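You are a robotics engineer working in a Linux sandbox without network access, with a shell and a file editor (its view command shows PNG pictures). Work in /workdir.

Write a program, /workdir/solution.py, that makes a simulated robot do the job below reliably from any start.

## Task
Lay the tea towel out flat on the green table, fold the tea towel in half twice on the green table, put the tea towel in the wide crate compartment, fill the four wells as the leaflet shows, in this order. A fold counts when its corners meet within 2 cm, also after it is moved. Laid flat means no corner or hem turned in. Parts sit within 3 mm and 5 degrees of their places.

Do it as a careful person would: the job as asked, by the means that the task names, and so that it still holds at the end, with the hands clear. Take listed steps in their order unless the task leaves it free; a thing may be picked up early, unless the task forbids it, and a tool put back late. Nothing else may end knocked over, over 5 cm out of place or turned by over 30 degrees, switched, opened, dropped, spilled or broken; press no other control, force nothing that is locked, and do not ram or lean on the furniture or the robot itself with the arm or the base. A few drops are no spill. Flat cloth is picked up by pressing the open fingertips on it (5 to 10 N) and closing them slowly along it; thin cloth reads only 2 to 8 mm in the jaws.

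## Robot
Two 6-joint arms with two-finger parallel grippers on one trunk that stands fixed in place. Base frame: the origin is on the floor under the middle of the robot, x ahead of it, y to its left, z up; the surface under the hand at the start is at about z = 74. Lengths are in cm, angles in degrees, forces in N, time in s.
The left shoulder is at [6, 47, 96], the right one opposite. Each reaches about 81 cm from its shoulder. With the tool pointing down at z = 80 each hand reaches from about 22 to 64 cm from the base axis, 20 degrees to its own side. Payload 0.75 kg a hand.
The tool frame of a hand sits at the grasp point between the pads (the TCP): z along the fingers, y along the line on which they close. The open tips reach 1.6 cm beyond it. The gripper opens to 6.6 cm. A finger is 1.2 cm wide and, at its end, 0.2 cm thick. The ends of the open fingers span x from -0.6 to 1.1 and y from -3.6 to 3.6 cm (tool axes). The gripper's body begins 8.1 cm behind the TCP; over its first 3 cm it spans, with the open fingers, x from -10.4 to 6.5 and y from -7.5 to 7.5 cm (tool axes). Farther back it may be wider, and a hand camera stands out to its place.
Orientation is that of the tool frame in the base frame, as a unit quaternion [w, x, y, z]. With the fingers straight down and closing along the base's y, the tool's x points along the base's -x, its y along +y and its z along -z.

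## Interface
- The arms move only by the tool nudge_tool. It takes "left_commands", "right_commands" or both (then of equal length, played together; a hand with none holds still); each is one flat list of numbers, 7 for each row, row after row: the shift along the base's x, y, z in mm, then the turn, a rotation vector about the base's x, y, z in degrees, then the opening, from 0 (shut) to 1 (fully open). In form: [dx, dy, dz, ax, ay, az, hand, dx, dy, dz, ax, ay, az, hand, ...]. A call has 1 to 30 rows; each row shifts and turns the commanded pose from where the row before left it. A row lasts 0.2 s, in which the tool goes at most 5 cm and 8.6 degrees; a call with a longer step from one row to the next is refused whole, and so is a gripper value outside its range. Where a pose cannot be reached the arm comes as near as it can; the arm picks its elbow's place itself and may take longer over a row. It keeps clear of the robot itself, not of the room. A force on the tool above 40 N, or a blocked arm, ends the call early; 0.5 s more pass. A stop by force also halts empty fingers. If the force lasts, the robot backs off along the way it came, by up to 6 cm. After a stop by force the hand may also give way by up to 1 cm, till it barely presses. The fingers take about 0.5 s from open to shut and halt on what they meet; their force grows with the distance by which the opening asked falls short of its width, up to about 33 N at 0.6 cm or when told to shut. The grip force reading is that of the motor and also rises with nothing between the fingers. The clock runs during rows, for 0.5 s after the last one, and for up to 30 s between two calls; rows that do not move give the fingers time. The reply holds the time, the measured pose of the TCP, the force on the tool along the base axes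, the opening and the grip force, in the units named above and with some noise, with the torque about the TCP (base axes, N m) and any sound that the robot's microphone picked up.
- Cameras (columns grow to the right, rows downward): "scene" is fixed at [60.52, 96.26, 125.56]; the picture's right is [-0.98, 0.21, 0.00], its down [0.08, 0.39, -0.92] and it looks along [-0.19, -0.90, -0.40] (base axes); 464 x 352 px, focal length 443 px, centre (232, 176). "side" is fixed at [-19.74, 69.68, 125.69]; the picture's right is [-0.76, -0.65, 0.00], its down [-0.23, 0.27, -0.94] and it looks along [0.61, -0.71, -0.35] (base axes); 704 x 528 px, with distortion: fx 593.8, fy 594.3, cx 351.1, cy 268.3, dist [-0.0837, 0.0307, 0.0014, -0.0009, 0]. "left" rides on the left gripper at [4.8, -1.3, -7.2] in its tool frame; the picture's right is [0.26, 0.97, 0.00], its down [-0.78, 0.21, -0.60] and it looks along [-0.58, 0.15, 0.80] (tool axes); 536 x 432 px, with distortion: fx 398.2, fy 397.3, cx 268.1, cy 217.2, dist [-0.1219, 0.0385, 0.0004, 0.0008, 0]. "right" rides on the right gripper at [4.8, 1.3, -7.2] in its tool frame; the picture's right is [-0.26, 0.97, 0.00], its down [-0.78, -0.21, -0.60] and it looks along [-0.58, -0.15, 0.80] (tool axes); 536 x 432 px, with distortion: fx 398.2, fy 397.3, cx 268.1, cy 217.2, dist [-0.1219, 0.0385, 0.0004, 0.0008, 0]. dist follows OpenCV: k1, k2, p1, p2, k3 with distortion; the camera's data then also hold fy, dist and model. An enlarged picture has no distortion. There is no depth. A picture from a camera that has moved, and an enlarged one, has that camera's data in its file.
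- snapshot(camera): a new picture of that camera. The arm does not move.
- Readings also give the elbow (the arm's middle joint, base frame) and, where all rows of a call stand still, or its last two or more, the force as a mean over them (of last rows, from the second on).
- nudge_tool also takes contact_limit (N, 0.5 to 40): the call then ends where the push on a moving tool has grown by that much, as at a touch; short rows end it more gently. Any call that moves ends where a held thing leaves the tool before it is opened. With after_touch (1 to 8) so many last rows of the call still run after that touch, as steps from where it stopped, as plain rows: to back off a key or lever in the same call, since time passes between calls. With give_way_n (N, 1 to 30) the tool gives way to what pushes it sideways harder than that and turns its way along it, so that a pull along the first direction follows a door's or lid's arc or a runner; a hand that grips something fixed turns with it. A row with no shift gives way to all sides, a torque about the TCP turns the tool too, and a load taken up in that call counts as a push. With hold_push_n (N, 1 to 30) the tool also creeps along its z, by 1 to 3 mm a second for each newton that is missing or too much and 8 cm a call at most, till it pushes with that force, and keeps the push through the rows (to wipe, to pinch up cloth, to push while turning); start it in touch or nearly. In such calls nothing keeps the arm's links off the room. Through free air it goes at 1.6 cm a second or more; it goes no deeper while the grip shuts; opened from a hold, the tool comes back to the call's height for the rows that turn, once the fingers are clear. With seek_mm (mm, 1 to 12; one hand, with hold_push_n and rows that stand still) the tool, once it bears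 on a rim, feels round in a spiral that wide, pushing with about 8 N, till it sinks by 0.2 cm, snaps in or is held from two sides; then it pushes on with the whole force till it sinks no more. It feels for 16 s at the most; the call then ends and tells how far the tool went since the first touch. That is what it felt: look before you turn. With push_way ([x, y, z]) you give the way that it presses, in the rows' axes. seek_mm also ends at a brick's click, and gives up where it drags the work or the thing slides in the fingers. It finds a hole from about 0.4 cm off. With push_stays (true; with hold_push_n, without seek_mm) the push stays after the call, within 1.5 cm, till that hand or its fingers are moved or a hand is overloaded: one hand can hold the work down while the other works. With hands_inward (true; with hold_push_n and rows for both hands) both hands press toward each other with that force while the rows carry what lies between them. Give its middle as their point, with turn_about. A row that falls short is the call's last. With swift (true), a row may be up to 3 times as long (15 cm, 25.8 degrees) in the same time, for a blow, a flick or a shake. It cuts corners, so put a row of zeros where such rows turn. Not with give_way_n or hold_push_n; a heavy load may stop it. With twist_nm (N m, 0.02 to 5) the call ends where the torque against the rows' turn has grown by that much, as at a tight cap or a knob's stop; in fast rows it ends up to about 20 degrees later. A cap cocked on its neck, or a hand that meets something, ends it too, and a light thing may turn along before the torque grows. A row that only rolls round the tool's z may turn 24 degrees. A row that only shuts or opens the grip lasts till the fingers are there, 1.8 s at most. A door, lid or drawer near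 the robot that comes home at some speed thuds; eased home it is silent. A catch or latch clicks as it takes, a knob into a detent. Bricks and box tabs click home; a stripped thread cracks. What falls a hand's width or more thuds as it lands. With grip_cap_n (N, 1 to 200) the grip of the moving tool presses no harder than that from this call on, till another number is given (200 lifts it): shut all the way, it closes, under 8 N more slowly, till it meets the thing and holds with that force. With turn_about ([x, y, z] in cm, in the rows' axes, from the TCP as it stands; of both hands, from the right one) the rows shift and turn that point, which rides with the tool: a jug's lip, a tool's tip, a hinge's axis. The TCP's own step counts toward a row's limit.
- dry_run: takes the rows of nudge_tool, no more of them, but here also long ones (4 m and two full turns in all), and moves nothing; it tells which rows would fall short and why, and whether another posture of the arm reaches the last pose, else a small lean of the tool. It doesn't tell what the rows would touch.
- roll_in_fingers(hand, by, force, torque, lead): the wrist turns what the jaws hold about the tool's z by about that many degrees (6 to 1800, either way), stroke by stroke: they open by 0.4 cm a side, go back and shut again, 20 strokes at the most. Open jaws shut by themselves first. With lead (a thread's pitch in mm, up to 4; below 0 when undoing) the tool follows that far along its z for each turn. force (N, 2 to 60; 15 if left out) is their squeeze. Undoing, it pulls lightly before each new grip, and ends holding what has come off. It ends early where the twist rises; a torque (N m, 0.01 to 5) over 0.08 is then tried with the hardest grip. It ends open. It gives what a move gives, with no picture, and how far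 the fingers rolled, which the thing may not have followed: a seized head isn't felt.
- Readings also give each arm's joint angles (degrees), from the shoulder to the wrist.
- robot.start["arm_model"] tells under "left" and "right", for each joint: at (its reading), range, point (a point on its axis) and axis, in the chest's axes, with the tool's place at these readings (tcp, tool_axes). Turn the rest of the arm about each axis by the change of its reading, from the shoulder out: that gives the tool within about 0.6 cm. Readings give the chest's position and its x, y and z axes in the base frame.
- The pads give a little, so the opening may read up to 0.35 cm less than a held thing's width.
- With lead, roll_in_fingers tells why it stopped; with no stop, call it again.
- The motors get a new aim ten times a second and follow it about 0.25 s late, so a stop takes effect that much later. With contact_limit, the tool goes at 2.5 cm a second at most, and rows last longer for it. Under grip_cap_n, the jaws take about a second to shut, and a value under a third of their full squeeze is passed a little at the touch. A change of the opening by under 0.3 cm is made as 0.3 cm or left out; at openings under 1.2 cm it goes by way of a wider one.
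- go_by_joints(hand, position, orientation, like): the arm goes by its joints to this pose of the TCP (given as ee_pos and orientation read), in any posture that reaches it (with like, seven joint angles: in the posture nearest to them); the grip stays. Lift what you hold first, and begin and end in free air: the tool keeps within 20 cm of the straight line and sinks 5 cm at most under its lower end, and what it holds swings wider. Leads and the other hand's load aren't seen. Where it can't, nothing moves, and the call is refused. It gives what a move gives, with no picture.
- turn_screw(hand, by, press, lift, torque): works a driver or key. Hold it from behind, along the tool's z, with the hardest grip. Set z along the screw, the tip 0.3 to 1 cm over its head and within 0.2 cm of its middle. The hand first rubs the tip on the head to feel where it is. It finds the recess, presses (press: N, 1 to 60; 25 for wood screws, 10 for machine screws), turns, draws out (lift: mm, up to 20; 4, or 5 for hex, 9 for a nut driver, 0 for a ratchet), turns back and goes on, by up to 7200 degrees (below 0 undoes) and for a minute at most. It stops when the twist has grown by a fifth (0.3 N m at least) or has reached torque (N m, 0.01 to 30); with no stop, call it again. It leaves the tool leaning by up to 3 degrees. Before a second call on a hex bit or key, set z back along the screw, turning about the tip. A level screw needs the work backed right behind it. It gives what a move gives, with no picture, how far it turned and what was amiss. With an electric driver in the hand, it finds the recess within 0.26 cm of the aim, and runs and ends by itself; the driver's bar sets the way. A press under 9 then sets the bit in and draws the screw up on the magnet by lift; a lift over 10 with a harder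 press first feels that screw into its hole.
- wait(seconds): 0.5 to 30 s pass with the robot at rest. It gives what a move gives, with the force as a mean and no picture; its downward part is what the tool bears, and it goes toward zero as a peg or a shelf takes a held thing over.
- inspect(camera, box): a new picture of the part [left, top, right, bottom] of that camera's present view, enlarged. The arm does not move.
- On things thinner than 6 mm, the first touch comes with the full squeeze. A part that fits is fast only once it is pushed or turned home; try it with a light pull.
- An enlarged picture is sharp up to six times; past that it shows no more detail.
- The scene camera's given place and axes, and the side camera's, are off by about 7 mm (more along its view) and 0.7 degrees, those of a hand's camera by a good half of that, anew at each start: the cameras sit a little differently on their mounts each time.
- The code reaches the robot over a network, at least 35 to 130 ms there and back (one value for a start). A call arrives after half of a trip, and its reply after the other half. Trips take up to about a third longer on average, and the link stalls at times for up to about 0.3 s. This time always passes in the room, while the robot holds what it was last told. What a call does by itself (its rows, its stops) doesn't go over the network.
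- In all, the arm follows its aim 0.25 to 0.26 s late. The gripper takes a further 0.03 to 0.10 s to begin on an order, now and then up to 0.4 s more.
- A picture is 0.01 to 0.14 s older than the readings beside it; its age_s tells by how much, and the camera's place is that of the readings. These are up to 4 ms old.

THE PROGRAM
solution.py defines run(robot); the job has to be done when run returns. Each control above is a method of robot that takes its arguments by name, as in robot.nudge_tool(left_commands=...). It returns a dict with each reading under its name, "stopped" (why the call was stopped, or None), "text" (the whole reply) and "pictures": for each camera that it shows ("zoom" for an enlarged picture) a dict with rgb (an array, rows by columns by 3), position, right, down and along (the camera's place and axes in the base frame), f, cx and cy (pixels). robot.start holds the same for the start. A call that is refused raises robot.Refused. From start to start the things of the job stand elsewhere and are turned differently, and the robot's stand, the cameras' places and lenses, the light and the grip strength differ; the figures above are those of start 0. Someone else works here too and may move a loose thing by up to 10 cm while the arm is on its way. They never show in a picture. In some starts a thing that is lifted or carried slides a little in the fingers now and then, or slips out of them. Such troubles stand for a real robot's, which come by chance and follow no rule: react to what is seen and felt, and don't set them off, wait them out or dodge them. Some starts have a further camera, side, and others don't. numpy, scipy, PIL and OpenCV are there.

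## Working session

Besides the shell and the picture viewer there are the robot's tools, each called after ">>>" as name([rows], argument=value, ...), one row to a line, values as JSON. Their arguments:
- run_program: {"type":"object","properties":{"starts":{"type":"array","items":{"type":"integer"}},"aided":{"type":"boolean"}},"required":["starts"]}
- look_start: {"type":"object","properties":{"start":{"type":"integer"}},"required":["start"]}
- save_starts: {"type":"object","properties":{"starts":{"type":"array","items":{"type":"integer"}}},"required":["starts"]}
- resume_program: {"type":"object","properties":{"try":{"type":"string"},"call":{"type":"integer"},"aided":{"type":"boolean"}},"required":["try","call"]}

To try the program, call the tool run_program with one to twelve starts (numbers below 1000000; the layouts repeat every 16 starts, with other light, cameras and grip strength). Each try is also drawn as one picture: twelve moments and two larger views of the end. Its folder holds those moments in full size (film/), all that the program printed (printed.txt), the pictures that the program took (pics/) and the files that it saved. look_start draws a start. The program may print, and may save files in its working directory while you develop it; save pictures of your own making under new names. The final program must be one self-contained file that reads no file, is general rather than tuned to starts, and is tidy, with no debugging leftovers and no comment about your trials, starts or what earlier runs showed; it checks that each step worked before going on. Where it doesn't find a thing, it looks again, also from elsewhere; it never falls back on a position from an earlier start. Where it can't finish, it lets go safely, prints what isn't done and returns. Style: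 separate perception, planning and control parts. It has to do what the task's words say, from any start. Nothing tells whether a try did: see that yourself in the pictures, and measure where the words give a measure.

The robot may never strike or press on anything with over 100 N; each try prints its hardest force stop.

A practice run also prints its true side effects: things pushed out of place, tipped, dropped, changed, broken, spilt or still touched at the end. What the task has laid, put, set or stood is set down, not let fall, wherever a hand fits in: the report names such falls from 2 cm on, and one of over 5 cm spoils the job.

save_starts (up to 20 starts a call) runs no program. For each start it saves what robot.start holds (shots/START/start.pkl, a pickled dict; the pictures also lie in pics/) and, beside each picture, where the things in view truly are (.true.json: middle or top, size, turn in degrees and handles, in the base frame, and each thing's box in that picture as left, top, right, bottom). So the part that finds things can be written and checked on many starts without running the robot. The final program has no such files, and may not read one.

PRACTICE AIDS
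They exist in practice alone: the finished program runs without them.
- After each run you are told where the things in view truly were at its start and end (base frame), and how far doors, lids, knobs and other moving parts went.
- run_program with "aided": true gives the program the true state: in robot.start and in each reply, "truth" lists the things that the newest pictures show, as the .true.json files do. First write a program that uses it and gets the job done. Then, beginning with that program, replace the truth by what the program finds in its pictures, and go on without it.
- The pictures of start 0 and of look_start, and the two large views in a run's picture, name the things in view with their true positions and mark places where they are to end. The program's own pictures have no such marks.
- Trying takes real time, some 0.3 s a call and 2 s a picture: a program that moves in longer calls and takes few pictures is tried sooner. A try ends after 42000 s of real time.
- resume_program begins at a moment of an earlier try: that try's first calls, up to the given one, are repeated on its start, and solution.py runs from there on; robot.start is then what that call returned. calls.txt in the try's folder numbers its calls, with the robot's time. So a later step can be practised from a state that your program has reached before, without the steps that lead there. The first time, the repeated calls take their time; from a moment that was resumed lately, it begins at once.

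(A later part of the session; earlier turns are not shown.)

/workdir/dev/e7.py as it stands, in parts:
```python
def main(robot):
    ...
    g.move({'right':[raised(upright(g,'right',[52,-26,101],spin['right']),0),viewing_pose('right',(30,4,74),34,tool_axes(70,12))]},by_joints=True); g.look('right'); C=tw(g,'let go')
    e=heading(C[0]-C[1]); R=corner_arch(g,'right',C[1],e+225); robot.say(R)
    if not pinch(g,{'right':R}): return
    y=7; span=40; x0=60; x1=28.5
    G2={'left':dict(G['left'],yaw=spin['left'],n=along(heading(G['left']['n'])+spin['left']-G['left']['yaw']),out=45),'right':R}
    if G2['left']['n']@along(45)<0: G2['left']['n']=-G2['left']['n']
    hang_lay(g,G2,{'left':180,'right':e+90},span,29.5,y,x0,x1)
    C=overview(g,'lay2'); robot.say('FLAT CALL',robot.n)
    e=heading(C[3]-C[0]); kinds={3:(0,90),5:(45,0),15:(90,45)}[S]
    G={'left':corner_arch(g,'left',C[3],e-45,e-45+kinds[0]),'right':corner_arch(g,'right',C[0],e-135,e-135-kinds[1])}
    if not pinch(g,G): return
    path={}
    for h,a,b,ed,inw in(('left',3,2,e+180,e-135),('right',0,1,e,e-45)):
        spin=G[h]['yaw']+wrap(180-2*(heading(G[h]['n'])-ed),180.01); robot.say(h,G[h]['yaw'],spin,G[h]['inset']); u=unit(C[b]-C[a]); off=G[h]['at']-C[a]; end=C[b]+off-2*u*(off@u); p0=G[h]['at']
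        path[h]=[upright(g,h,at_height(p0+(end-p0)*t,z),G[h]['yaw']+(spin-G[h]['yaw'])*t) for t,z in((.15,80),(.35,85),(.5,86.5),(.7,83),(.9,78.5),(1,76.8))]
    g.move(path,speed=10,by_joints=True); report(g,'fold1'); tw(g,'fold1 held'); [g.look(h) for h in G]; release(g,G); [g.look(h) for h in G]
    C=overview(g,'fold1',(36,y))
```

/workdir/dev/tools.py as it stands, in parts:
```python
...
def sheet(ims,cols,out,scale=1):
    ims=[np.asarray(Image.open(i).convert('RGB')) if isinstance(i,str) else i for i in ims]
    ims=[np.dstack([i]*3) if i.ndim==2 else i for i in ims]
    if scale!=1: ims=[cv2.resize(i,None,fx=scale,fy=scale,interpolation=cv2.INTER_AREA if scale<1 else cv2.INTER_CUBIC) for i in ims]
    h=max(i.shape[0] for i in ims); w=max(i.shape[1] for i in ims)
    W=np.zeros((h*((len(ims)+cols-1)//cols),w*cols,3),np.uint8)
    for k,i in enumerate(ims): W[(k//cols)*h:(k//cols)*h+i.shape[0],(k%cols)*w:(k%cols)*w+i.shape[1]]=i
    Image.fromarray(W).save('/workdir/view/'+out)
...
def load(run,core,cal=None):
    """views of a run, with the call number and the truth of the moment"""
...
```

```bash
cd /workdir; cat dev/tools.py dev/fake.py dev/t9.py dev/sh.py dev/t8.py dev/mkcal.py; cat runs/008_start5/dev.txt | cut -c1-220 | tail -30
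```

```text
import pickle,json,glob,numpy as np,cv2
from PIL import Image
from scipy.spatial.transform import Rotation as Rot
def truth(s):
    seen={}
    for f in sorted(glob.glob(f'/workdir/shots/{s%16}/pics/*.true.json')):
        for t in json.load(open(f))['things']: seen[t['name']]=t
    return seen
def start(s): return pickle.load(open(f'/workdir/shots/{s}/start.pkl','rb'))
def camR(p): return np.array([p['right'],p['down'],p['along']]).T
def proj(p,X,R=None,c=None):
    R=camR(p) if R is None else R; c=p['position'] if c is None else c
    Y=(np.asarray(X,float)-c)@R; x=Y[...,0]/Y[...,2]; y=Y[...,1]/Y[...,2]
    k1,k2,p1,p2,k3=p.get('dist',[0]*5); r2=x*x+y*y; k=1+k1*r2+k2*r2*r2
    return np.stack([p['f']*(x*k+2*p1*x*y+p2*(r2+2*x*x))+p['cx'],p.get('fy',p['f'])*(y*k+p1*(r2+2*y*y)+2*p2*x*y)+p['cy']],-1)
def shape(t):
    a,b,h=np.array(t['size'])/2; n=t['name']
    th=np.linspace(0,2*np.pi,48)
    if n=='candle tin': P=[(a*np.cos(u),a*np.sin(u),z) for u in th for z in(-h,h)]
    elif 'bottle' in n: P=[(r*np.cos(u),r*np.sin(u),z) for u in th for r,z in((a,-h),(a,1.0),(1.0,h))]
    else: P=[(x,y,z) for x in(-a,a) for y in(-b,b) for z in(-h,h)]
    return Rot.from_euler('z',t['yaw'],degrees=True).apply(P)+t['centre']
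def sheet(ims,cols,out,scale=1):
    ims=[np.asarray(Image.open(i).convert('RGB')) if isinstance(i,str) else i for i in ims]
    ims=[np.dstack([i]*3) if i.ndim==2 else i for i in ims]
    if scale!=1: ims=[cv2.resize(i,None,fx=scale,fy=scale,interpolation=cv2.INTER_AREA if scale<1 else cv2.INTER_CUBIC) for i in ims]
    h=max(i.shape[0] for i in ims); w=max(i.shape[1] for i in ims)
    W=np.zeros((h*((len(ims)+cols-1)//cols),w*cols,3),np.uint8)
    for k,i in enumerate(ims): W[(k//cols)*h:(k//cols)*h+i.shape[0],(k%cols)*w:(k%cols)*w+i.shape[1]]=i
    Image.fromarray(W).save('/workdir/view/'+out)
np.set_printoptions(precision=2,suppress=True,linewidth=220)
def load(run,core,cal=None):
    """views of a run, with the call number and the truth of the moment"""
    import os
    L=pickle.load(open(f'/workdir/runs/{run}/log.pkl','rb')); st=L[0][2]
    s=int(run.split('start')[1].split('_')[0])
    if 'arm_model' not in st: st=start(s%16)
    arms={h:core.Arm(h,st) for h in core.HANDS}
    f=f'/workdir/runs/{run}/cal.pkl'
    if not os.path.exists(f): f=f'/workdir/runs/005_start{s}/cal.pkl'
    for h,e in (cal or pickle.load(open(f,'rb'))).items(): arms[h].errors=e
    out=[]; last=L[0][2]; T={}
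    for i,(n,kw,r) in enumerate(L):
        if 'left_ee_pos' in r: last=r
        T=dict(T,**{t['name']:t for t in r.get('truth',[])})
        if n=='snapshot' and kw['camera'] in core.HANDS:
            h=kw['camera']; v=core.View(r['pictures'][h],arms[h],np.array(last[h+'_joint angles'])[core.Arm.JOINTS],last[h+'_opening']); v.n=i; v.truth=T; out.append(v)
    return arms,out
def rect(v,z,x0,x1,y0,y1,res=.2):
    X,Y=np.meshgrid(np.arange(x1,x0,-res),np.arange(y1,y0,-res),indexing='ij')
    u=v.project(np.dstack([X,Y,np.full_like(X,z)])).astype(np.float32)
    return cv2.remap(v.rgb,u[...,0],u[...,1],cv2.INTER_LINEAR)
"""kinematic stand-in for dry checks"""
import sys,pickle,numpy as np,importlib.util
from tools import start,truth,Rot
spec=importlib.util.spec_from_file_location('sol','/workdir/solution.py'); sol=importlib.util.module_from_spec(spec); spec.loader.exec_module(sol)
class Fake:
    Refused=RuntimeError
    def __init__(s,n):
        s.start=dict(start(n)); s.start['truth']=list(truth(n).values()); s.r=dict(s.start); s.g=sol.Rig(s); s.aim=dict(s.g.aim); s.t=0
    def nudge_tool(s,**kw):
        r=dict(s.r,stopped=None,text='',pictures={}); r.pop('arm_model',0); r.pop('truth',0)
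        for h in sol.HANDS:
            rows=np.reshape(kw.get(h+'_commands',[]),(-1,7)); a=s.g.arms[h]
            for row in rows:
                assert sol.norm(row[:3])<=50 and sol.norm(row[3:6])<=8.6 and 0<=row[6]<=1,row
                s.aim[h]=sol.Pose(s.aim[h].p+row[:3]/10,sol.turn_matrix(row[3:6])@s.aim[h].R); q=a.inverse(s.aim[h],-12)
                assert q is not None,(h,s.aim[h])
                if ((q<a.low)|(q>a.high)).any(): print('limit',h,q)
                F=a.sag(q)-a.rest_error(q,1); q=np.clip(np.array(r[h+'_joint angles'])[a.JOINTS],q+a.sag(q)-F,q+a.sag(q)+F); r[h+'_joint angles']=list(np.insert(q,2,0)); r[h+'_opening']=max(.2,row[6]*6.6)
                P=a.forward(q); r[h+'_ee_pos']=list(P.p); r[h+'_orientation']=list(np.roll(Rot.from_matrix(P.R).as_quat(),1))
            if len(rows): n=len(rows)
        s.t+=n*.2+.6; r['t']=s.t; s.r=r; return r
    def snapshot(s,camera): return dict(pictures={camera:s.start['pictures'][camera]})
from fake import *
import os; os.chdir('/tmp')
for n in(3,5,15):
    sol.tw=lambda g,tag:np.array([(28,-18),(28,12),(50,10),(50,-16)] if tag!='lay2' else [(57,-15),(27,-15),(27,29),(57,29)],float)
    f=Fake(n); sol.run(f); print(n,f.t); print(*[l for l in open('/tmp/dev.txt') if 'spin' in l or 's] left' in l or 's] right' in l])
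import sys
from tools import *
run=sys.argv[1]; L=pickle.load(open(f'/workdir/runs/{run}/log.pkl','rb')); cams=sys.argv[2].split(','); a,b=int(sys.argv[3]),int(sys.argv[4])
ims=[]
for i,(n,kw,r) in enumerate(L):
    if n=='snapshot' and kw['camera'] in cams and a<=i<=b:
        im=np.ascontiguousarray(r['pictures'][kw['camera']]['rgb']).copy(); cv2.putText(im,f'{i} {kw["camera"][0]}',(5,25),0,.9,(255,255,0),2); ims.append(im)
print(len(ims)); sheet(ims,int(sys.argv[5]),sys.argv[7] if len(sys.argv)>7 else 'a.png',float(sys.argv[6]))
from tools import *
import core
from core import *
S=[0,1,2,3,4,5,8,9,12,13,14,15]
def chroma(v):
    f=v.smooth+4; c=np.log(f[...,[0,2]]/f[...,1:2])
    g=(c[...,0]<-.11)&(c[...,1]<-.08)&(f[...,1]>70)&(f[...,1]<250)
    t=np.median(c[g],0) if g.mean()>.02 else np.array([-.19,-.23])
    return c-t
ims=[]
for s in S:
    arms,V=load(f'005_start{s}',core); V=V[:20]
    hid={h:grown(np.percentile([v.smooth.max(2) for v in V if v.arm.hand==h],80,axis=0)<80,5) for h in HANDS}
    X,Y=np.meshgrid(np.arange(92,12,-.25),np.arange(62,-86,-.25),indexing='ij'); G=np.dstack([X,Y,X*0+74.1])
    free=np.zeros(X.shape); seen=np.zeros(X.shape); acc=np.zeros(X.shape+(3,)); W=np.zeros(X.shape)
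    for v in V:
        c=chroma(v); tab=(c[...,0]<.085)&(abs(c[...,1])<.11)&(c[...,0]>-.15)&(v.smooth[...,1]>45)
        u=v.project(G).astype(np.float32); rm=lambda a:cv2.remap(a.astype(np.float32),u[...,0],u[...,1],cv2.INTER_LINEAR)
        ok=rm(~hid[v.arm.hand])>.99; t=rm(tab)*ok; free+=t; seen+=ok
        d=G-v.camera.p; w=ok*(-d[...,2]/norm(d))**30+1e-12*ok; acc+=rm(v.rgb)*w[...,None]; W+=w
    im=(acc/np.maximum(W,1e-20)[...,None]); m=(free>.6); im[m]=(40,90,40); im[seen==0]=(0,0,80)
    im=im.astype(np.uint8).copy()
    for x in range(20,91,10): cv2.line(im,(0,int((92-x)*4)),(8,int((92-x)*4)),(255,255,0))
    for c in truth(s)['tea towel']['own_corners']: cv2.circle(im,(int((62-c[1])*4),int((92-c[0])*4)),3,(0,255,255))
    cv2.putText(im,str(s),(12,20),0,.7,(255,255,0),2); ims.append(im)
sheet(ims,3,'a.png')
import pickle,glob,numpy as np
out={}
for d in sorted(glob.glob('/workdir/runs/*_start*')):
    try: cal=pickle.load(open(d+'/cal.pkl','rb'))
    except Exception: continue
    st=pickle.load(open(d+'/log.pkl','rb'))[0][2]
    if st.get('t',0)>0: continue
    out[tuple(st['left_ee_pos'])]=(int(d.split('start')[1]),{h:[round(float(x),3) for x in e] for h,e in cal.items()})
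open('/workdir/dev/cals.py','w').write('\nCALS='+repr(out)+'\n')
print(sorted(v[0] for v in out.values()))
[15 79s] up r [ 57.64 -15.92  77.63] err [ 0.56 -0.26  0.21] [ 0.1 -0.4 -0.7] F [15.3  7.7 -4.5] op 0.0 9.6
[21 83s] 1 open 0.95 top 78.1 [[58.7, -15.2, 74.1], [27.8, -14.5, 74.1], [29.3, 29.1, 74.9], [57.0, 28.8, 74.1]]
[25 89s] touch l [43.13 28.37 75.91] err [-0.27  0.1   0.87] [-0.2  0.6 -0.2] F [-11.6   4.2  25.8] op 4.38 0.6
[25 89s] touch r [ 44.11 -12.1   75.85] err [0.61 0.05 1.05] [ 0.7 -0.7 -0.1] F [-7.6 -4.9 12.1] op 4.03 0.4
[34 95s] NOTE nudge_tool ['stopped: stopped in row 1 (left hand): the force on the tool passed its limit at 50 N (the readings are from after the stop); the commanded pose is now the measured one', 'stops so far: 1, the 
[35 97s] NOTE nudge_tool ['stops so far: 1, the hardest at 50 N']
[35 97s] up l [43.58 28.08 77.65] err [ 0.18 -0.19  0.32] [-0.1 -0.   0.7] F [-0.3  0.3 -5.5] op 0.0 15.4
[35 97s] up r [ 43.18 -12.15  77.24] err [-0.32 -0.    0.14] [-0.   0.4 -0.2] F [ 8.8  8.5 -5.1] op 0.22 21.8
[38 98s] NOTE nudge_tool ['stops so far: 1, the hardest at 50 N']
[39 100s] NOTE nudge_tool ['stops so far: 1, the hardest at 50 N']
[40 101s] NOTE nudge_tool ['stops so far: 1, the hardest at 50 N']
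[41 101s] 2 open 0.92 top 78.0 [[57.4, -17.1, 74.1], [27.3, -14.8, 74.1], [29.6, 27.7, 74.1], [57.6, 27.2, 74.1]]
[42 106s] NOTE nudge_tool ['stops so far: 1, the hardest at 50 N']
[43 108s] NOTE nudge_tool ['stops so far: 1, the hardest at 50 N']
[44 109s] NOTE nudge_tool ['stops so far: 1, the hardest at 50 N']
[45 110s] NOTE nudge_tool ['stops so far: 1, the hardest at 50 N']
[45 110s] touch l [43.67 28.06 81.71] err [ 0.27 -0.21  0.56] [-0.2 -0.8  0.4] F [ 1.6  0.1 -3.4] op 4.0 0.2
[45 110s] touch r [ 27.34 -14.36  76.4 ] err [0.   0.05 0.9 ] [ 0.2 -0.4  0.1] F [-12.3 -14.3  31.9] op 4.47 3.3
[47 111s] NOTE nudge_tool ['stopped: stopped in row 1 (right hand): the force on the tool passed its limit at 50 N (the readings are from after the stop); the commanded pose is now the measured one', 'stops so far: 2, th
[49 113s] NOTE nudge_tool ['stops so far: 2, the hardest at 50 N']
[51 114s] NOTE nudge_tool ['stops so far: 2, the hardest at 50 N']
[52 116s] NOTE nudge_tool ['stopped: stopped in row 3 (right hand): the held thing left the tool; the commanded pose is now the measured one', 'stops so far: 2, the hardest at 50 N', 'stopped in row 3 (right hand): the h
[52 116s] up l [43.66 28.04 81.72] err [ 0.26 -0.23  0.56] [-0.2 -0.8  0.4] F [ 1.6 -1.6  0.3] op 4.0 0.0
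[52 116s] up r [ 27.07 -14.41  77.15] err [0. 0. 0.] [0. 0. 0.] F [-2.3 -1.2  0.6] op 0.0 15.9
[54 117s] NOTE nudge_tool ['stops so far: 2, the hardest at 50 N']
[55 119s] NOTE nudge_tool ['stops so far: 2, the hardest at 50 N']
[56 120s] NOTE nudge_tool ['stops so far: 2, the hardest at 50 N']
[57 120s] 3 open 0.93 top 78.0 [[57.5, -17.1, 74.1], [27.8, -14.1, 74.1], [29.6, 27.6, 74.1], [57.6, 27.2, 74.1]]
[58 125s] NOTE nudge_tool ['stops so far: 2, the hardest at 50 N']
[61 125s] end open 0.93 top 78.0 [[57.5, -17.1, 74.1], [27.8, -14.1, 74.1], [29.6, 27.6, 74.1], [57.6, 27.2, 74.1]]
```

View /workdir/start0/pics/000_scene.png

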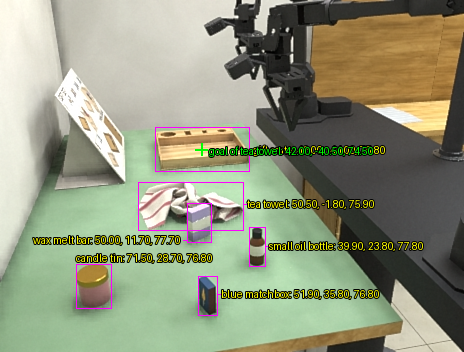

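```bash
cd /workdir; python3 - <<'E'
s=open('dev/e7.py').read()
s=s.replace("15:(90,45)}","15:(45,45)}")
open('dev/e7.py','w').write(s)
E
dev/build.sh dev/devkit.py dev/cals.py dev/model.py dev/cl.py dev/e7.py; cd dev; python3 t9.py 2>&1 | cut -c1-200
```

```text
3 99.00000000000003
[19 36s] spin {'left': np.float64(-45.0), 'right': np.float64(45.0)}
 [30 61s] spin {'left': np.float64(45.0), 'right': np.float64(135.0)}
 [45 89s] left -45.0 44.97000000000003 [2.07 2.07]
 [45 89s] right -45.0 44.99000000000001 [2.07 2.07]

5 99.60000000000002
[19 35s] spin {'left': np.float64(-90.0), 'right': np.float64(75.0)}
 [30 60s] spin {'left': np.float64(0.0), 'right': np.float64(135.0)}
 [45 88s] left 0.0 -0.029999999999972715 [2.6 0.8]
 [45 88s] right 45.0 134.98000000000002 [2.07 2.07]

15 112.20000000000002
[25 49s] spin {'left': np.float64(-45.0), 'right': np.float64(45.0)}
 [36 74s] spin {'left': np.float64(45.0), 'right': np.float64(135.0)}
 [51 102s] left 0.0 -0.029999999999972715 [2.6 0.8]
 [51 102s] right 0.0 -0.029999999999972715 [0.8 2.6]
```

>>> run_program(starts=[3,5,15], aided=true)

```text
start 3: the program ran to its end; ended at 45 s after 20 calls; force stops 0; side effects: gs towel is still touched; picture: runs/009_start3/film.png
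truly, at the start (base frame, cm): tea towel middle [43.0, 4.9, 75.8], its own corners [[34.0, 12.2, 74.1], [42.1, 11.3, 74.1], [55.5, 14.3, 74.1], [46.7, -12.0, 74.1]], 29% lying open; green table top [55.0, -4.0, 74.0], turned 90.0 degrees; wide crate compartment top [42.0, -30.5, 74.5], turned -90.0 degrees; candle tin middle [43.8, 35.1, 76.8], turned 0.0 degrees; wax melt bar middle [58.6, 25.3, 77.7], turned -157.0 degrees; blue matchbox middle [29.1, 26.2, 76.8], turned 148.0 degrees; small oil bottle middle [48.1, 42.6, 77.8], turned -111.0 degrees; gift crate middle [42.0, -34.0, 75.8], turned -90.0 degrees
truly, at the end (base frame, cm): tea towel middle [43.2, 4.9, 75.8], its own corners [[34.0, 12.2, 74.1], [42.1, 11.3, 74.1], [55.7, 14.0, 74.1], [47.8, -10.9, 75.7]], 30% lying open; green table top [55.0, -4.0, 74.0], turned 90.0 degrees; wide crate compartment top [42.0, -30.5, 74.5], turned -90.0 degrees; candle tin middle [43.8, 35.1, 76.8], turned 0.0 degrees; wax melt bar middle [56.8, 49.9, 77.7], turned -176.0 degrees; blue matchbox middle [62.8, 49.8, 76.8], turned -177.0 degrees; small oil bottle middle [48.1, 42.6, 77.8], turned -111.0 degrees; gift crate middle [42.0, -34.0, 75.8], turned -90.0 degrees; leaflet middle [74.0, -25.0, 87.3], turned -84.0 degrees

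start 5: the program ran to its end; ended at 41 s after 20 calls; force stops 0; side effects: gs towel is still touched; picture: runs/009_start5/film.png
truly, at the start (base frame, cm): tea towel middle [46.6, 11.8, 75.9], its own corners [[38.0, 18.8, 74.1], [46.6, 19.0, 74.1], [59.8, 20.1, 76.7], [50.5, -5.8, 74.1]], 28% lying open; green table top [54.9, -4.0, 74.0], turned 90.0 degrees; wide crate compartment top [42.0, -30.5, 74.5], turned -90.0 degrees; candle tin middle [59.0, 48.4, 76.8], turned -82.0 degrees; wax melt bar middle [28.0, 35.3, 77.7], turned -161.0 degrees; blue matchbox middle [40.6, 21.9, 76.8], turned -156.0 degrees; small oil bottle middle [34.4, 40.6, 77.8], turned -174.0 degrees
truly, at the end (base frame, cm): tea towel middle [46.6, 11.4, 75.9], its own corners [[38.0, 18.7, 74.1], [46.6, 19.0, 74.1], [59.5, 20.2, 76.5], [49.5, -4.2, 74.4]], 29% lying open; green table top [54.9, -4.0, 74.0], turned 90.0 degrees; wide crate compartment top [42.0, -30.5, 74.5], turned -90.0 degrees; candle tin middle [59.0, 48.4, 76.8], turned -82.0 degrees; wax melt bar middle [48.1, 50.4, 77.7], turned -175.0 degrees; blue matchbox middle [61.8, 38.4, 76.8], turned 171.0 degrees; small oil bottle middle [34.4, 40.6, 77.8], turned -174.0 degrees; gift crate middle [42.0, -34.0, 75.8], turned -90.0 degrees; leaflet middle [73.3, -38.4, 87.3], turned -97.0 degrees

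start 15: the program ran to its end; ended at 63 s after 26 calls; force stops 0; side effects: gs towel is still touched; picture: runs/009_start15/film.png
truly, at the start (base frame, cm): tea towel middle [45.0, -0.8, 76.0], its own corners [[33.0, 2.9, 74.1], [43.7, 3.4, 74.1], [57.9, 8.6, 76.3], [47.9, -17.4, 74.1]], 29% lying open; green table top [54.9, -14.0, 74.0], turned 90.0 degrees; wide crate compartment top [42.0, -40.5, 74.5], turned -90.0 degrees; candle tin middle [54.8, 38.6, 76.8], turned -136.0 degrees; wax melt bar middle [32.0, 26.9, 77.7], turned 94.0 degrees; blue matchbox middle [32.5, 8.1, 76.8], turned -162.0 degrees; small oil bottle middle [50.0, 15.7, 77.8], turned -163.0 degrees; gift crate middle [42.0, -44.0, 75.8], turned -90.0 degrees
truly, at the end (base frame, cm): tea towel middle [45.1, -1.0, 76.0], its own corners [[33.0, 2.9, 74.1], [43.6, 3.4, 74.1], [58.2, 8.6, 74.1], [47.9, -16.5, 74.7]], 30% lying open; green table top [54.9, -14.0, 74.0], turned 90.0 degrees; wide crate compartment top [42.0, -40.5, 74.5], turned -90.0 degrees; candle tin middle [54.8, 38.6, 76.8], turned -136.0 degrees; wax melt bar middle [63.1, 33.0, 77.7], turned 166.0 degrees; blue matchbox middle [64.1, 41.0, 76.8], turned 175.0 degrees; small oil bottle middle [49.2, 15.6, 77.8], turned -176.0 degrees; gift crate middle [42.0, -44.0, 75.8], turned -90.0 degrees; leaflet middle [77.4, -35.6, 87.3], turned -87.0 degrees
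```

```bash
cd /workdir; for s in 3 5 15; do echo == $s; cut -c1-200 runs/009_start$s/dev.txt; tail -8 runs/009_start$s/calls.txt | cut -c1-150; done; cd dev; python3 - <<'E'
from tools import *
ims=[]
for s in (3,5,15):
    L=pickle.load(open(f'/workdir/runs/009_start{s}/log.pkl','rb'))
    for n,kw,r in L:
        if n=='snapshot': ims.append(r['pictures'][kw['camera']]['rgb'])
    print([r['text'] for n,kw,r in L if 'hold_push_n' in kw][0][:1500])
sheet(ims,2,'a.png',.9)
E
```

```text
== 3
[3 6s] got blue matchbox l [28.99 26.39 77.54] err [-0.11  0.19 -0.28] [ 0.4  0.2 -0.4] F [ 0.3 -2.   2.1] op 1.44 13.1
[3 6s] got blue matchbox r [ 33.51 -10.55 100.83] err [ 0.04 -0.07  0.  ] [-0.2 -0.1  0. ] F [-1.  -2.  -1.2] op 6.6 0.1
[9 21s] got wax melt bar l [58.45 25.32 79.3 ] err [-0.15  0.02 -0.42] [ 0.3  0.4 -0.3] F [ 8.  -2.4  3.9] op 1.74 13.5
[9 21s] got wax melt bar r [ 33.54 -10.57 100.83] err [ 0.06 -0.09  0.  ] [-0.3 -0.2  0. ] F [-0.3  0.2  0.3] op 6.6 0.0
[16 35s] touch l [54.58 11.44 75.66] err [ 0.17 -0.13  0.32] [ 0.1 -0.4 -0.4] F [-11.4   8.5   4.9] op 3.2 0.2
[16 35s] touch r [47.88 -9.06 75.74] err [0.18 0.18 0.44] [ 0.6 -0.3 -0.2] F [-7.9 -6.3  8. ] op 3.22 0.6
[17 43s] shut l [55.05 11.13 75.65] err [ 0.63 -0.44  0.33] [-0.8 -1.6 -0. ] F [-1.7  2.  10.1] op 0.0 18.1
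[17 43s] shut r [48.2  -8.94 75.69] err [0.5  0.29 0.42] [ 0.8 -0.7 -0.4] F [-6.7 -6.3  9.4] op 0.44 3.0
[17 43s] 
[18 44s] up l [54.34 11.57 77.21] err [-0.07  0.   -0.9 ] [ 0.1 -0.1  0.1] F [ 1.5 -0.9 -4.5] op 0.0 19.2
[18 44s] up r [48.01 -9.11 77.71] err [ 0.31  0.12 -0.36] [ 0.4 -0.2 -0.4] F [ 0.4  0.8 -5.3] op 0.16 24.8
13 30.8 s nudge_tool
14 32.6 s nudge_tool
15 33.6 s nudge_tool
16 34.7 s nudge_tool
17 42.9 s nudge_tool
18 44.5 s nudge_tool
19 44.6 s snapshot
20 44.7 s snapshot
== 5
[3 6s] got blue matchbox l [40.59 21.99 77.64] err [-0.01  0.09 -0.18] [-0.   0.2  0.6] F [-0.7  0.8  2.6] op 1.43 14.3
[3 6s] got blue matchbox r [ 28.26  -7.33 106.27] err [0. 0. 0.] [0. 0. 0.] F [-0.2  0.4 -0.8] op 6.6 0.0
[9 20s] got wax melt bar l [27.79 35.28 79.4 ] err [-0.21 -0.02 -0.32] [0.1 0.5 0.1] F [ 1.4 -1.5  0.2] op 1.74 14.3
[9 20s] got wax melt bar r [ 28.26  -7.33 106.27] err [0. 0. 0.] [0. 0. 0.] F [ 0.4 -0.1 -0.7] op 6.6 0.0
[16 34s] touch l [58.17 18.67 75.82] err [0.55 0.33 0.52] [-0.4 -0.8  0.6] F [-4.7  2.3  4.6] op 3.19 0.1
[16 34s] touch r [50.76 -2.81 76.03] err [0.37 0.18 0.59] [ 0.4 -0.6  0.2] F [-10.6 -12.6   6. ] op 3.21 0.5
[17 39s] shut l [58.69 18.63 75.82] err [1.07 0.29 0.55] [-1.  -1.8  0.7] F [-2.   1.6  9.5] op 0.0 16.9
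[17 39s] shut r [50.97 -2.25 76.13] err [0.58 0.73 0.72] [ 1.2 -1.8  0.2] F [-7.9 -8.8  9.2] op 0.31 22.5
[17 39s] 
[18 41s] up l [58.1  18.87 77.36] err [ 0.48  0.53 -0.71] [-0.4 -0.4  0.7] F [15.1 -8.8 -4.5] op 0.0 17.5
[18 41s] up r [50.43 -2.83 77.49] err [ 0.04  0.15 -0.72] [-0.3 -0.3  0.3] F [ 0.4  0.  -3.3] op 0.22 21.5
13 30.0 s nudge_tool
14 31.8 s nudge_tool
15 32.9 s nudge_tool
16 34.1 s nudge_tool
17 39.1 s nudge_tool
18 40.8 s nudge_tool
19 40.9 s snapshot
20 41.0 s snapshot
== 15
[3 6s] got blue matchbox l [32.32  8.19 77.44] err [-0.18  0.09 -0.38] [ 0.4  0.3 -0.2] F [ 1.6 -0.9  2.4] op 1.41 15.4
[3 6s] got blue matchbox r [ 37.66 -19.38 101.09] err [ 0.05 -0.    0.  ] [-0.  -0.1  0. ] F [2.1 2.2 1. ] op 6.59 0.0
[9 24s] got wax melt bar l [31.69 26.86 79.36] err [-0.31 -0.04 -0.36] [ 0.4  0.3 -0.3] F [ 2.1 -0.6  1. ] op 1.74 15.7
[9 24s] got wax melt bar r [ 37.58 -19.36 101.11] err [-0.04  0.02  0.02] [ 0.  -0.1  0. ] F [0.8 0.2 0.2] op 6.59 0.0
[15 38s] got small oil bottle l [49.61 15.56 77.64] err [-0.39 -0.14 -0.48] [ 0.8  0.2 -0.3] F [-5.2  4.3  2.8] op 2.87 12.7
[15 38s] got small oil bottle r [ 37.55 -19.39 101.06] err [-0.07 -0.01 -0.03] [-0.1 -0.1  0. ] F [ 0.7 -0.7  0.4] op 6.59 0.0
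[16 41s] NOTE nudge_tool ['stopped: stopped in row 6 (left hand): the held thing left the tool; the commanded pose is now the measured one']
[22 52s] touch l [56.42  5.81 76.18] err [ 0.13 -0.32  0.7 ] [-0.2 -0.5  0. ] F [-9.7  8.9  2.6] op 3.21 0.0
[22 52s] touch r [ 48.67 -14.44  75.72] err [0.01 0.12 0.42] [ 0.3 -0.2 -0.3] F [-2.6 -1.   9.8] op 3.21 0.1
[23 61s] shut l [56.88  5.18 75.66] err [ 0.59 -0.95  0.21] [-1.6 -1.8 -0.1] F [-10.2   8.3  10. ] op 0.0 25.1
[23 61s] shut r [ 49.   -14.42  75.72] err [0.35 0.13 0.45] [ 0.8 -0.5 -0.6] F [-2.1 -0.5  9.6] op 0.2 32.5
[23 61s] 
[24 63s] up l [56.35  5.68 77.  ] err [ 0.05 -0.45 -1.25] [-0.5 -0.8 -0.3] F [ 15.9 -13.1  -5.5] op 0.0 25.1
[24 63s] up r [ 48.53 -14.81  77.58] err [-0.12 -0.26 -0.49] [-0.4  0.4 -0.4] F [ 7.4  6.4 -4.8] op 0.2 32.0
19 47.9 s nudge_tool
20 49.8 s nudge_tool
21 50.9 s nudge_tool
22 51.9 s nudge_tool
23 61.2 s nudge_tool
24 62.9 s nudge_tool
25 63.0 s snapshot
26 63.2 s snapshot
t: 42.9
left_ee_pos: [55.22, 10.08, 75.8]
left_orientation: [0.064, 0.242, 0.968, -0.002]
left_force: [-1.7, 2.0, 10.1]
left_mean force: [-1.6, 2.19, 9.4]
left_wrist_torque: [0.08, 0.03, -0.02]
left_opening: 0.0
left_finger_force: 18.1
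left_joint angles: [37.8, 66.8, 0.0, 36.2, -2.9, 70.3, 10.5]
left_elbow: [29.69, 28.71, 102.4]
right_ee_pos: [48.25, -9.64, 75.86]
right_orientation: [-0.008, 0.154, 0.988, 0.007]
right_force: [-6.7, -6.3, 9.4]
right_mean force: [-7.64, -6.43, 9.13]
right_wrist_torque: [0.08, -0.05, 0.06]
right_opening: 0.44
right_finger_force: 3.0
right_joint angles: [41.0, 57.7, 0.0, 54.2, 1.3, 68.1, 58.2]
right_elbow: [27.49, -28.3, 107.0]
left joints allow a turn about the tool's z of: [180.0, -160.0]
right joints allow a turn about the tool's z of: [110.0, -230.0]
chest position: [-0.02, -0.01, 96.0]
chest axes: [[1.0, 0.0, 0.0003], [0.0, 1.0, 0.0], [-0.0003, 0.0, 1.0]]
head pan, tilt: [-4.8, 53.3]
t: 39.1
left_ee_pos: [58.01, 19.38, 75.71]
left_orientation: [-0.004, 0.565, 0.825, -0.01]
left_force: [-2.0, 1.6, 9.5]
left_mean force: [-2.53, 1.3, 9.08]
left_wrist_torque: [-0.01, -0.15, 0.03]
left_opening: 0.0
left_finger_force: 16.9
left_joint angles: [27.6, 66.5, 0.0, 36.7, 1.1, 77.4, -41.5]
left_elbow: [32.51, 33.21, 102.51]
right_ee_pos: [50.5, -2.22, 75.81]
right_orientation: [0.115, -0.088, 0.989, 0.02]
right_force: [-7.9, -8.8, 9.2]
right_mean force: [-4.59, -5.31, 8.86]
right_wrist_torque: [0.02, -0.06, 0.04]
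right_opening: 0.31
right_finger_force: 22.5
right_joint angles: [47.4, 67.3, 0.0, 35.8, -7.8, 65.8, 39.7]
right_elbow: [26.28, -24.9, 102.1]
left joints allow a turn about the tool's z of: [130.0, -210.0]
right joints allow a turn about the tool's z of: [130.0, -210.0]
chest position: [-0.04, 0.0, 96.01]
chest axes: [[1.0, 0.0, 0.0003], [0.0, 1.0, 0.0], [-0.0003, 0.0, 1.0]]
t: 61.2
left_ee_pos: [56.3, 5.52, 75.83]
left_orientation: [0.15, 0.224, 0.962, -0.05]
left_force: [-10.2, 8.3, 10.0]
left_mean force: [-7.65, 6.64, 8.97]
left_wrist_torque: [-0.02, -0.12, 0.03]
left_opening: 0.0
left_finger_force: 25.1
left_joint angles: [40.3, 67.1, 0.0, 37.2, -3.1, 57.8, 15.3]
left_elbow: [28.78, 27.59, 102.2]
right_ee_pos: [48.15, -15.23, 75.87]
right_orientation: [-0.031, 0.146, 0.989, 0.007]
right_force: [-2.1, -0.5, 9.6]
right_mean force: [-2.98, -1.46, 9.68]
right_wrist_torque: [0.11, -0.1, 0.02]
right_opening: 0.2
right_finger_force: 32.5
right_joint angles: [35.8, 51.2, 0.0, 67.3, 3.4, 63.5, 51.0]
right_elbow: [28.0, -31.1, 110.11]
left joints allow a turn about the tool's z of: [190.0, -160.0]
right joints allow a turn about the tool's z of: [120.0, -220.0]
chest position: [-0.04, 0.01, 96.01]
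chest axes: [[1.0, 0.0, 0.0003], [0.0, 1.0, -0.0001], [-0.0003, 0.0001, 1.0]]
```

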